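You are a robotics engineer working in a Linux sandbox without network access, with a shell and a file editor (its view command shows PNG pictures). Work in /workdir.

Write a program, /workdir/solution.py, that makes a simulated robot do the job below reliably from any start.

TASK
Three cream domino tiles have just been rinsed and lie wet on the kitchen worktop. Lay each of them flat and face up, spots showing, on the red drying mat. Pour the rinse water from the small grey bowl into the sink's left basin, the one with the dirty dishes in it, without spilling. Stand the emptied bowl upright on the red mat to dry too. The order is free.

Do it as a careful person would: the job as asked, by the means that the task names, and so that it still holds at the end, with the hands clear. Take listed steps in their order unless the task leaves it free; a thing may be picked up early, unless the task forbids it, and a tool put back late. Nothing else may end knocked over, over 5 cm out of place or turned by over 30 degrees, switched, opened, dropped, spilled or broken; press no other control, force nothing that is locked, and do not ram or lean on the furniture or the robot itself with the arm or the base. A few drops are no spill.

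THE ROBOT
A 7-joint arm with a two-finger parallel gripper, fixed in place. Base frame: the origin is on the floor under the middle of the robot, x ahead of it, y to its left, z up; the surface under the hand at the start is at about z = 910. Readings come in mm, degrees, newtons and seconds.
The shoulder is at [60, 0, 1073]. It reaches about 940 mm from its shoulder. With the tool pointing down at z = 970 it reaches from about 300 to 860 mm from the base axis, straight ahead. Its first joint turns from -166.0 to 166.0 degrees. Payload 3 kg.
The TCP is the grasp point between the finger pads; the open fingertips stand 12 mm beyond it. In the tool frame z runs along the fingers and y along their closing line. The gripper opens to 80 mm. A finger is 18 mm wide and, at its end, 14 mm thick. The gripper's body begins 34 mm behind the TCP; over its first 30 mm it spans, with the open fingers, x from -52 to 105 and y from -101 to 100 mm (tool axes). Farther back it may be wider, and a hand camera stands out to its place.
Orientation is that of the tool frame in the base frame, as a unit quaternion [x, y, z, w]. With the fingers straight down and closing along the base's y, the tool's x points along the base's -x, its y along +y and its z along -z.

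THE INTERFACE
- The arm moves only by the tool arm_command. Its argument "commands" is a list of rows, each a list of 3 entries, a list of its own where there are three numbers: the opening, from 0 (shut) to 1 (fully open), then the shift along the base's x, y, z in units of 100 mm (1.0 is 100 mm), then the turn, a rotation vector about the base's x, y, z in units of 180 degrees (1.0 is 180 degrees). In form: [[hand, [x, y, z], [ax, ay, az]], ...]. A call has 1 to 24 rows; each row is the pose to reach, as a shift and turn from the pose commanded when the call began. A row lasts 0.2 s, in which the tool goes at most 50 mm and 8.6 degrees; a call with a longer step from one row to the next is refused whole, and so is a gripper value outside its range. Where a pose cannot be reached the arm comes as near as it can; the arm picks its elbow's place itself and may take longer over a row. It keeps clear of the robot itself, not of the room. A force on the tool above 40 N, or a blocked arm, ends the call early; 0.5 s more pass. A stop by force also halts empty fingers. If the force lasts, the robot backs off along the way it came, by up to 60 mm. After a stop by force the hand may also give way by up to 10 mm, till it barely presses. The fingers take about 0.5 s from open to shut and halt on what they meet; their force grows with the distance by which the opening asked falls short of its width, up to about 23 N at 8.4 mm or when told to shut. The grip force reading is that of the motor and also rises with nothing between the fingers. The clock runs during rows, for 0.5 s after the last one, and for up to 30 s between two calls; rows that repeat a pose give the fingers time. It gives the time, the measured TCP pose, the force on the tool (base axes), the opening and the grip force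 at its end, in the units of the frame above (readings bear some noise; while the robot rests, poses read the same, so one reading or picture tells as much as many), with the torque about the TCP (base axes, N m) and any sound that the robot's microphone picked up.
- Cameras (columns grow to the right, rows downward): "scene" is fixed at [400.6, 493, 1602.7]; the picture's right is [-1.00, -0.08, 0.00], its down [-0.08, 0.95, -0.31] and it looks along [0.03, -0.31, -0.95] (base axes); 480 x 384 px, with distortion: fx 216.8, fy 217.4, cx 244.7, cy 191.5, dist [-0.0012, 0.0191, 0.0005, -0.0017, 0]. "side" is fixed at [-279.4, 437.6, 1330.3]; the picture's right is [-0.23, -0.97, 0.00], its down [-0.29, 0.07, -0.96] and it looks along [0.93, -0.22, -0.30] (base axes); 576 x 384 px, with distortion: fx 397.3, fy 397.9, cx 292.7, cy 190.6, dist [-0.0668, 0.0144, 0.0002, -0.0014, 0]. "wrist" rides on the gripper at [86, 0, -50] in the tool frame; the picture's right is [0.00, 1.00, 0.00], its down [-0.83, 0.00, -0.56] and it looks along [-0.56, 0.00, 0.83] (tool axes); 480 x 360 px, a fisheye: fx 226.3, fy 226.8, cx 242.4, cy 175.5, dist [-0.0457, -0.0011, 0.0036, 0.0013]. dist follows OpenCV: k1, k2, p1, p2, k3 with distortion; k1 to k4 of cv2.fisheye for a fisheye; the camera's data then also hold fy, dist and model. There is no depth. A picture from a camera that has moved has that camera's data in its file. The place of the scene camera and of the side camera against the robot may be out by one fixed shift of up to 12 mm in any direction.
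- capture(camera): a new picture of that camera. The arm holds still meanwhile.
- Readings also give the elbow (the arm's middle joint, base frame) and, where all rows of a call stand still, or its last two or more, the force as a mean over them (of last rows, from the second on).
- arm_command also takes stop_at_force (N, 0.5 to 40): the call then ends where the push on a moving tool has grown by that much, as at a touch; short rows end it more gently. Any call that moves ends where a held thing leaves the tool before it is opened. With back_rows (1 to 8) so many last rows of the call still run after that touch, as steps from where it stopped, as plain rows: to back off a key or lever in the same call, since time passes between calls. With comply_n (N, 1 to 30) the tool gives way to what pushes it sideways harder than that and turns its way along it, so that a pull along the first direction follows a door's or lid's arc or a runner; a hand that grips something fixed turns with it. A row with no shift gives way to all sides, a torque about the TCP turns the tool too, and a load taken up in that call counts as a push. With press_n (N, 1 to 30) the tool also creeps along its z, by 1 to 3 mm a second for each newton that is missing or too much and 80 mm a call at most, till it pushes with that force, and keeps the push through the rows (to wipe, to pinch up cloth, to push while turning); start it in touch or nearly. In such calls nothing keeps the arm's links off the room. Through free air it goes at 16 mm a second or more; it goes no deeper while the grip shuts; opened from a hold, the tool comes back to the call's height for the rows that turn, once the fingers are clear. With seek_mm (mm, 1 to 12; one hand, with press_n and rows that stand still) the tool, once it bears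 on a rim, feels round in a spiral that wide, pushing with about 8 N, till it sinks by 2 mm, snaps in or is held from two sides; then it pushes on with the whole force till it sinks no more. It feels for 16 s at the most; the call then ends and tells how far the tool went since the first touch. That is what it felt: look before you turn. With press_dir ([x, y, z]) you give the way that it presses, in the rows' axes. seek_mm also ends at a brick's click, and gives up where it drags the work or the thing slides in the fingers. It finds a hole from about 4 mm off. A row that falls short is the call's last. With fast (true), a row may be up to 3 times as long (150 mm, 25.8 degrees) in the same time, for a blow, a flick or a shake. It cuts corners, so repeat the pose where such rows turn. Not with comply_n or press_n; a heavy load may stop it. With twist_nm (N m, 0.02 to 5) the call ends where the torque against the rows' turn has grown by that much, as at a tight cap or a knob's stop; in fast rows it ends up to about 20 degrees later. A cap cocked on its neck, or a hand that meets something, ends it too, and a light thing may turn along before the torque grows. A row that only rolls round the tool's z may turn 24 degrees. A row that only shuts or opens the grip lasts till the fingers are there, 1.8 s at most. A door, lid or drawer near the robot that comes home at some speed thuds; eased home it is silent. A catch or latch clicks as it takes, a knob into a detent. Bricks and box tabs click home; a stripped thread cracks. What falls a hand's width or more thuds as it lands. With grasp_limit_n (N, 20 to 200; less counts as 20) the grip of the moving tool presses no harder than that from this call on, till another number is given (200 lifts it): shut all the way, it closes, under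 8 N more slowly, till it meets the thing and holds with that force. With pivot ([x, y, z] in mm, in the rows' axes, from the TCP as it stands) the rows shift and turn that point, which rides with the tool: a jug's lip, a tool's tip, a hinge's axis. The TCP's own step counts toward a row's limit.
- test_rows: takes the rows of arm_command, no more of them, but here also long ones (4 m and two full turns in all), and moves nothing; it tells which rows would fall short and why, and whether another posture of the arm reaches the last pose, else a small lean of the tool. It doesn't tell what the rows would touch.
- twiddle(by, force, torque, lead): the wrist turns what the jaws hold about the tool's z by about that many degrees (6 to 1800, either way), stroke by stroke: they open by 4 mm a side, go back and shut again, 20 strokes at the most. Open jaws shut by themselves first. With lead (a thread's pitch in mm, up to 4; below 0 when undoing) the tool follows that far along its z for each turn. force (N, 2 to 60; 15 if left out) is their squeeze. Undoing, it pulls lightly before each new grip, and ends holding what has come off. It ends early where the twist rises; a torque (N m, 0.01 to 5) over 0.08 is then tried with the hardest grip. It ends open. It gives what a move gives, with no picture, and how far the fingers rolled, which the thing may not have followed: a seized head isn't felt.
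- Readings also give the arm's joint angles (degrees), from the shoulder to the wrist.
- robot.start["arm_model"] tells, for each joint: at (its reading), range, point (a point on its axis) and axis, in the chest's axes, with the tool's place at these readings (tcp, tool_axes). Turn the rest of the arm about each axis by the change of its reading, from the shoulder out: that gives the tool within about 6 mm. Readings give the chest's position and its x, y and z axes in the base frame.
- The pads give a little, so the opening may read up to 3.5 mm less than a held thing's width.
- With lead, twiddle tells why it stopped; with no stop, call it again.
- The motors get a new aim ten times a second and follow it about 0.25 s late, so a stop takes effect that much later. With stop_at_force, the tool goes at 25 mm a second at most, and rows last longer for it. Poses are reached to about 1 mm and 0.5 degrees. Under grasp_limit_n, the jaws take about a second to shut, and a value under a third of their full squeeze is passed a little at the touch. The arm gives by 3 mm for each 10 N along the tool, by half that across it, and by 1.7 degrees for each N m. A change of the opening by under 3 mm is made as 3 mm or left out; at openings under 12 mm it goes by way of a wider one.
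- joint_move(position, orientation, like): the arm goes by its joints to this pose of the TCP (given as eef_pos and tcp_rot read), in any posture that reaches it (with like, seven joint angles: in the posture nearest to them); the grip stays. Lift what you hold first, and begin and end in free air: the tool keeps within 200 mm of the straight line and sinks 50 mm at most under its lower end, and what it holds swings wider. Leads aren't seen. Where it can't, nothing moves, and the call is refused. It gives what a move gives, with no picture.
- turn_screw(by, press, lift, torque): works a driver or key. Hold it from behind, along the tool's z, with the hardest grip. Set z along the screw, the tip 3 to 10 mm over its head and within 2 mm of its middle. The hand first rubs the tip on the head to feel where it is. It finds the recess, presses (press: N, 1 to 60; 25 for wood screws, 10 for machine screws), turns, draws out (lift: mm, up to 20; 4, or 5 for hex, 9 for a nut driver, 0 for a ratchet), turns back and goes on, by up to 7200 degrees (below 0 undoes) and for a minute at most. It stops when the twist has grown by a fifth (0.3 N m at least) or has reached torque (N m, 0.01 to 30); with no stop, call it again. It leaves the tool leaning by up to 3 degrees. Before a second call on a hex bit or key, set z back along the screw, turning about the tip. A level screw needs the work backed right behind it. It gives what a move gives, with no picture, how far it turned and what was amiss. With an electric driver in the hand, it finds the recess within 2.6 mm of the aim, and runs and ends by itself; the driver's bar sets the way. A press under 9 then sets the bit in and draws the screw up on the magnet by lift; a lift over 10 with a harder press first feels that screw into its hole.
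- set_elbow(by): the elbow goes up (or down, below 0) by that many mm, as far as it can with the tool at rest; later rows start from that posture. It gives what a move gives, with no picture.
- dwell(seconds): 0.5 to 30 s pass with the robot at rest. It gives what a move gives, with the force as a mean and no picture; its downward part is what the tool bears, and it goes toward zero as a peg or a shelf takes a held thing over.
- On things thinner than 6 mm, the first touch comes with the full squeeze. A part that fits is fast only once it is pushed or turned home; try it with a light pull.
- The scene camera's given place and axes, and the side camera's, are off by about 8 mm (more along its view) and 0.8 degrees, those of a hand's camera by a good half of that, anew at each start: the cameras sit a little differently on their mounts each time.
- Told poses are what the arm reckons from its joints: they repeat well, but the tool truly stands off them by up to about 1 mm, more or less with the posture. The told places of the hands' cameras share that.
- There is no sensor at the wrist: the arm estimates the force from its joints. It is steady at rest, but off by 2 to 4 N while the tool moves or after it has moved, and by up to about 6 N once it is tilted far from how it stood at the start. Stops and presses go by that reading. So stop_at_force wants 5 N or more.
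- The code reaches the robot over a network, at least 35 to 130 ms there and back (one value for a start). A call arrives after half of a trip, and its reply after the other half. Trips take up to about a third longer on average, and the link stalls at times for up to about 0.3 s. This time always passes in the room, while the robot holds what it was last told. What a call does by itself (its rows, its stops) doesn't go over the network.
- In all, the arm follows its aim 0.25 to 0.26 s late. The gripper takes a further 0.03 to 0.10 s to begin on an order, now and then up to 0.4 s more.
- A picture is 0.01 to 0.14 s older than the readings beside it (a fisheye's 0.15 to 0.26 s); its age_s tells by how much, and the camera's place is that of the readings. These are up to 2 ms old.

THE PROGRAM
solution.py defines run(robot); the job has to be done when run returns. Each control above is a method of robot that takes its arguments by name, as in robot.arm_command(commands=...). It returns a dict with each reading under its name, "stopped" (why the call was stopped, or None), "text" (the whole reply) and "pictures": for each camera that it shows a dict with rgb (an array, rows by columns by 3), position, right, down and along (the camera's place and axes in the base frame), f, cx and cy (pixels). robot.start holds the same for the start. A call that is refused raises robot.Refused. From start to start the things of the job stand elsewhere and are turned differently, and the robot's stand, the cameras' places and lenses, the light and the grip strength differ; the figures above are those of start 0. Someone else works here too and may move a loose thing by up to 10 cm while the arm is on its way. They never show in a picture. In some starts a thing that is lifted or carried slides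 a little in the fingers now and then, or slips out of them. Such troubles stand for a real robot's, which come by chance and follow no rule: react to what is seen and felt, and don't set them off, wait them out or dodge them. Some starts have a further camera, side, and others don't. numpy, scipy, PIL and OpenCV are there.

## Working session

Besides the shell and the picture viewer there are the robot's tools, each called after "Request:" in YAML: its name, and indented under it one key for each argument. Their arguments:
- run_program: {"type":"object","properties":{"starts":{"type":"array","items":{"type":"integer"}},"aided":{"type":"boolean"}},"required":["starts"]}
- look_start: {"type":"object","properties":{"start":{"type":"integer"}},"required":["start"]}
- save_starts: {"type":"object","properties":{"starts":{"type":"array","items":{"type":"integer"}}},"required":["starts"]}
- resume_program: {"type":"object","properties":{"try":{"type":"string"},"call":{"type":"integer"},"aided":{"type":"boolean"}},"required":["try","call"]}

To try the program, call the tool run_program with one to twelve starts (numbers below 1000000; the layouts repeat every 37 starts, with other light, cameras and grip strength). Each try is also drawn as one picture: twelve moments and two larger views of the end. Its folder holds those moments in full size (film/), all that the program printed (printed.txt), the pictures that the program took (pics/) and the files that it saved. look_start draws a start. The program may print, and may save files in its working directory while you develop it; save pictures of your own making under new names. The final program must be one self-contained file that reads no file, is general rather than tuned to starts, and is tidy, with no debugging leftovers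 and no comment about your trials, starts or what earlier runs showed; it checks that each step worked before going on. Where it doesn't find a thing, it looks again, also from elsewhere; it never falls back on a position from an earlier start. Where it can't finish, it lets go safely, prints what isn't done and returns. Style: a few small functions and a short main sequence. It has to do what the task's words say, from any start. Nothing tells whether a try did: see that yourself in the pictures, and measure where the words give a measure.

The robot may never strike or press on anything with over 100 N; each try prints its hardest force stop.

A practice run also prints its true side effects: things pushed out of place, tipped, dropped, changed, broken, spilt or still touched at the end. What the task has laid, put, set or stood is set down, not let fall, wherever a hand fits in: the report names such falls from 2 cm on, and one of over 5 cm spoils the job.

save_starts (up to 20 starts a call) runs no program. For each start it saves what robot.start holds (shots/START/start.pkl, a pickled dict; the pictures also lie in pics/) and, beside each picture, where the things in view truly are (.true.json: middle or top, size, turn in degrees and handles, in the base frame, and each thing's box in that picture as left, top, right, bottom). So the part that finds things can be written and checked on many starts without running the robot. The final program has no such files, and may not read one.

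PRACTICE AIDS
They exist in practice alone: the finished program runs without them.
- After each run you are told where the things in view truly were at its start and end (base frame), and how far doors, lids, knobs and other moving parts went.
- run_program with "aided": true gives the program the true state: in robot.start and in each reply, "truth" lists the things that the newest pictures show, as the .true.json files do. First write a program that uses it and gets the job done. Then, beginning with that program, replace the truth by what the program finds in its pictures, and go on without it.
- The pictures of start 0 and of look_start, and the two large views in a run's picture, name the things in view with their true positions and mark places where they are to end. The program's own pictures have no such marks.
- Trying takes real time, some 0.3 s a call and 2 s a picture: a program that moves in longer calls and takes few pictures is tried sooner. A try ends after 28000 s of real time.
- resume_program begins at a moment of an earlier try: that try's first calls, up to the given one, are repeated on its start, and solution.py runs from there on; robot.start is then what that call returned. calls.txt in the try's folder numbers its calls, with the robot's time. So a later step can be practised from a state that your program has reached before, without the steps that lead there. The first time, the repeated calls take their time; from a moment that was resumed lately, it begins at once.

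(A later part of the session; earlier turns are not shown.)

View /workdir/dev/v1.png

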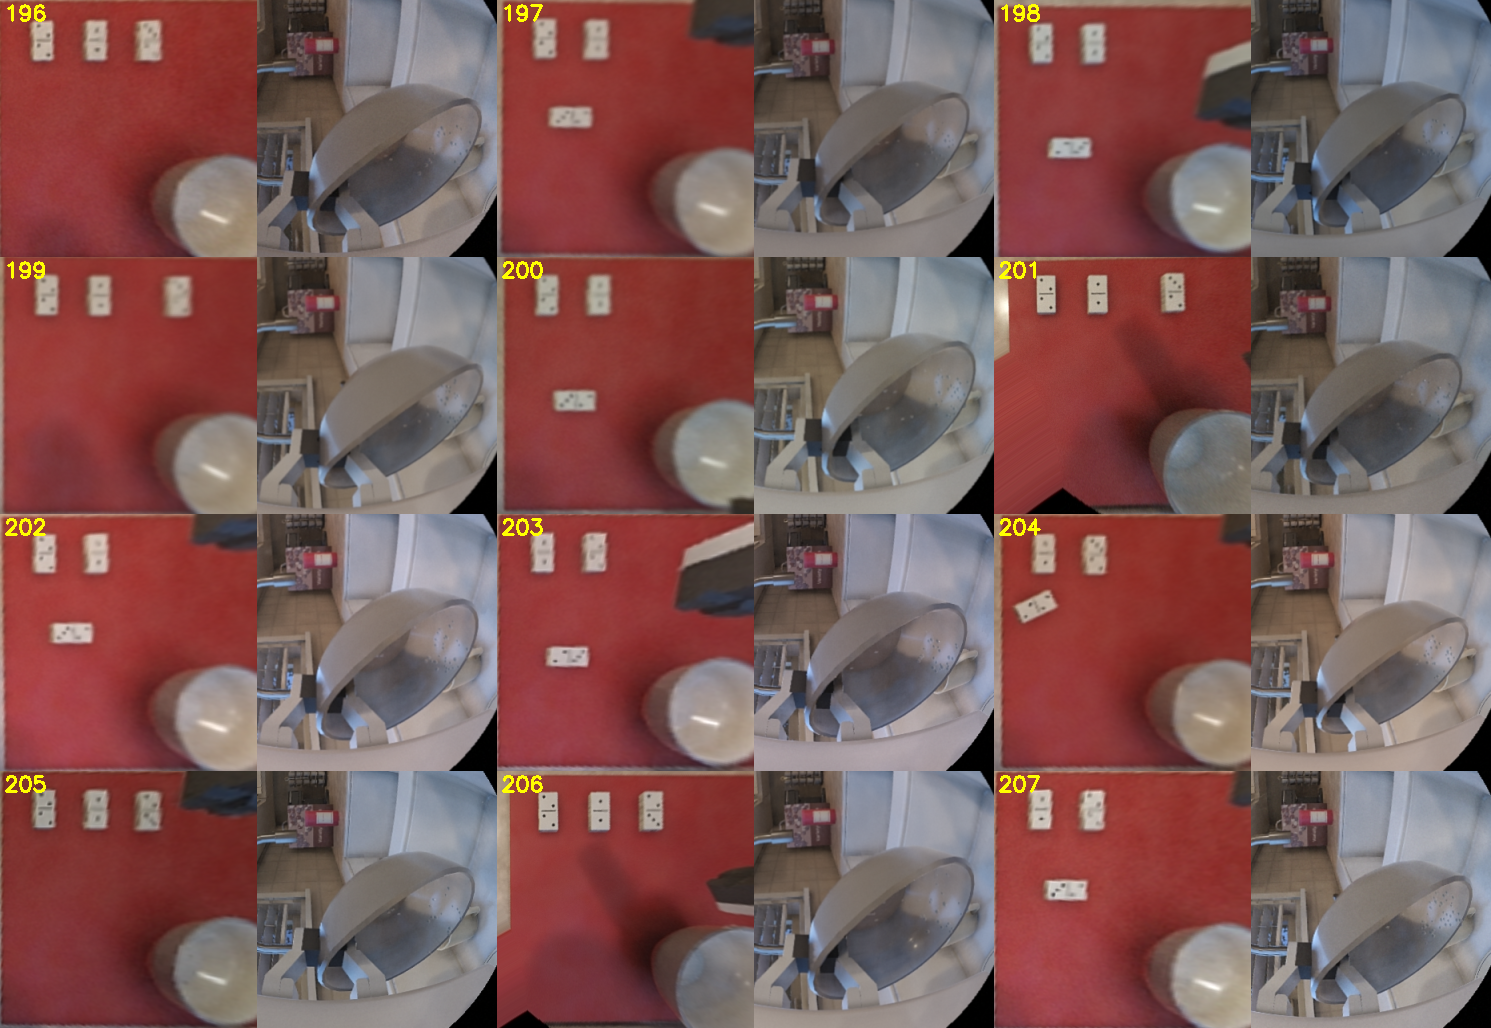

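View /workdir/dev/v.png

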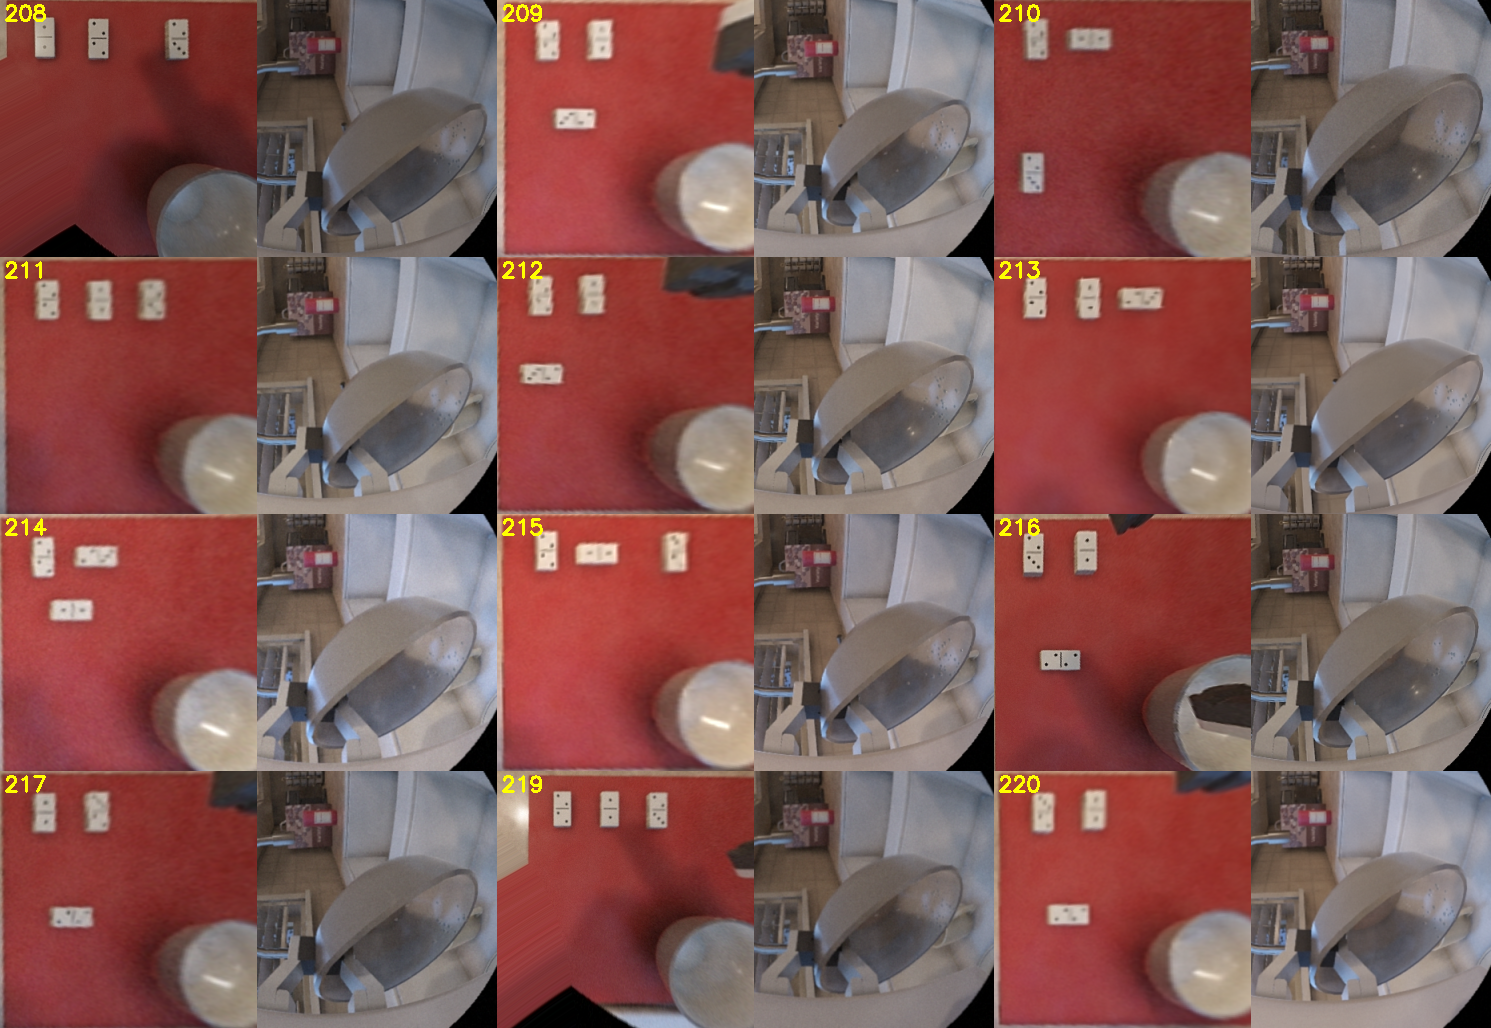

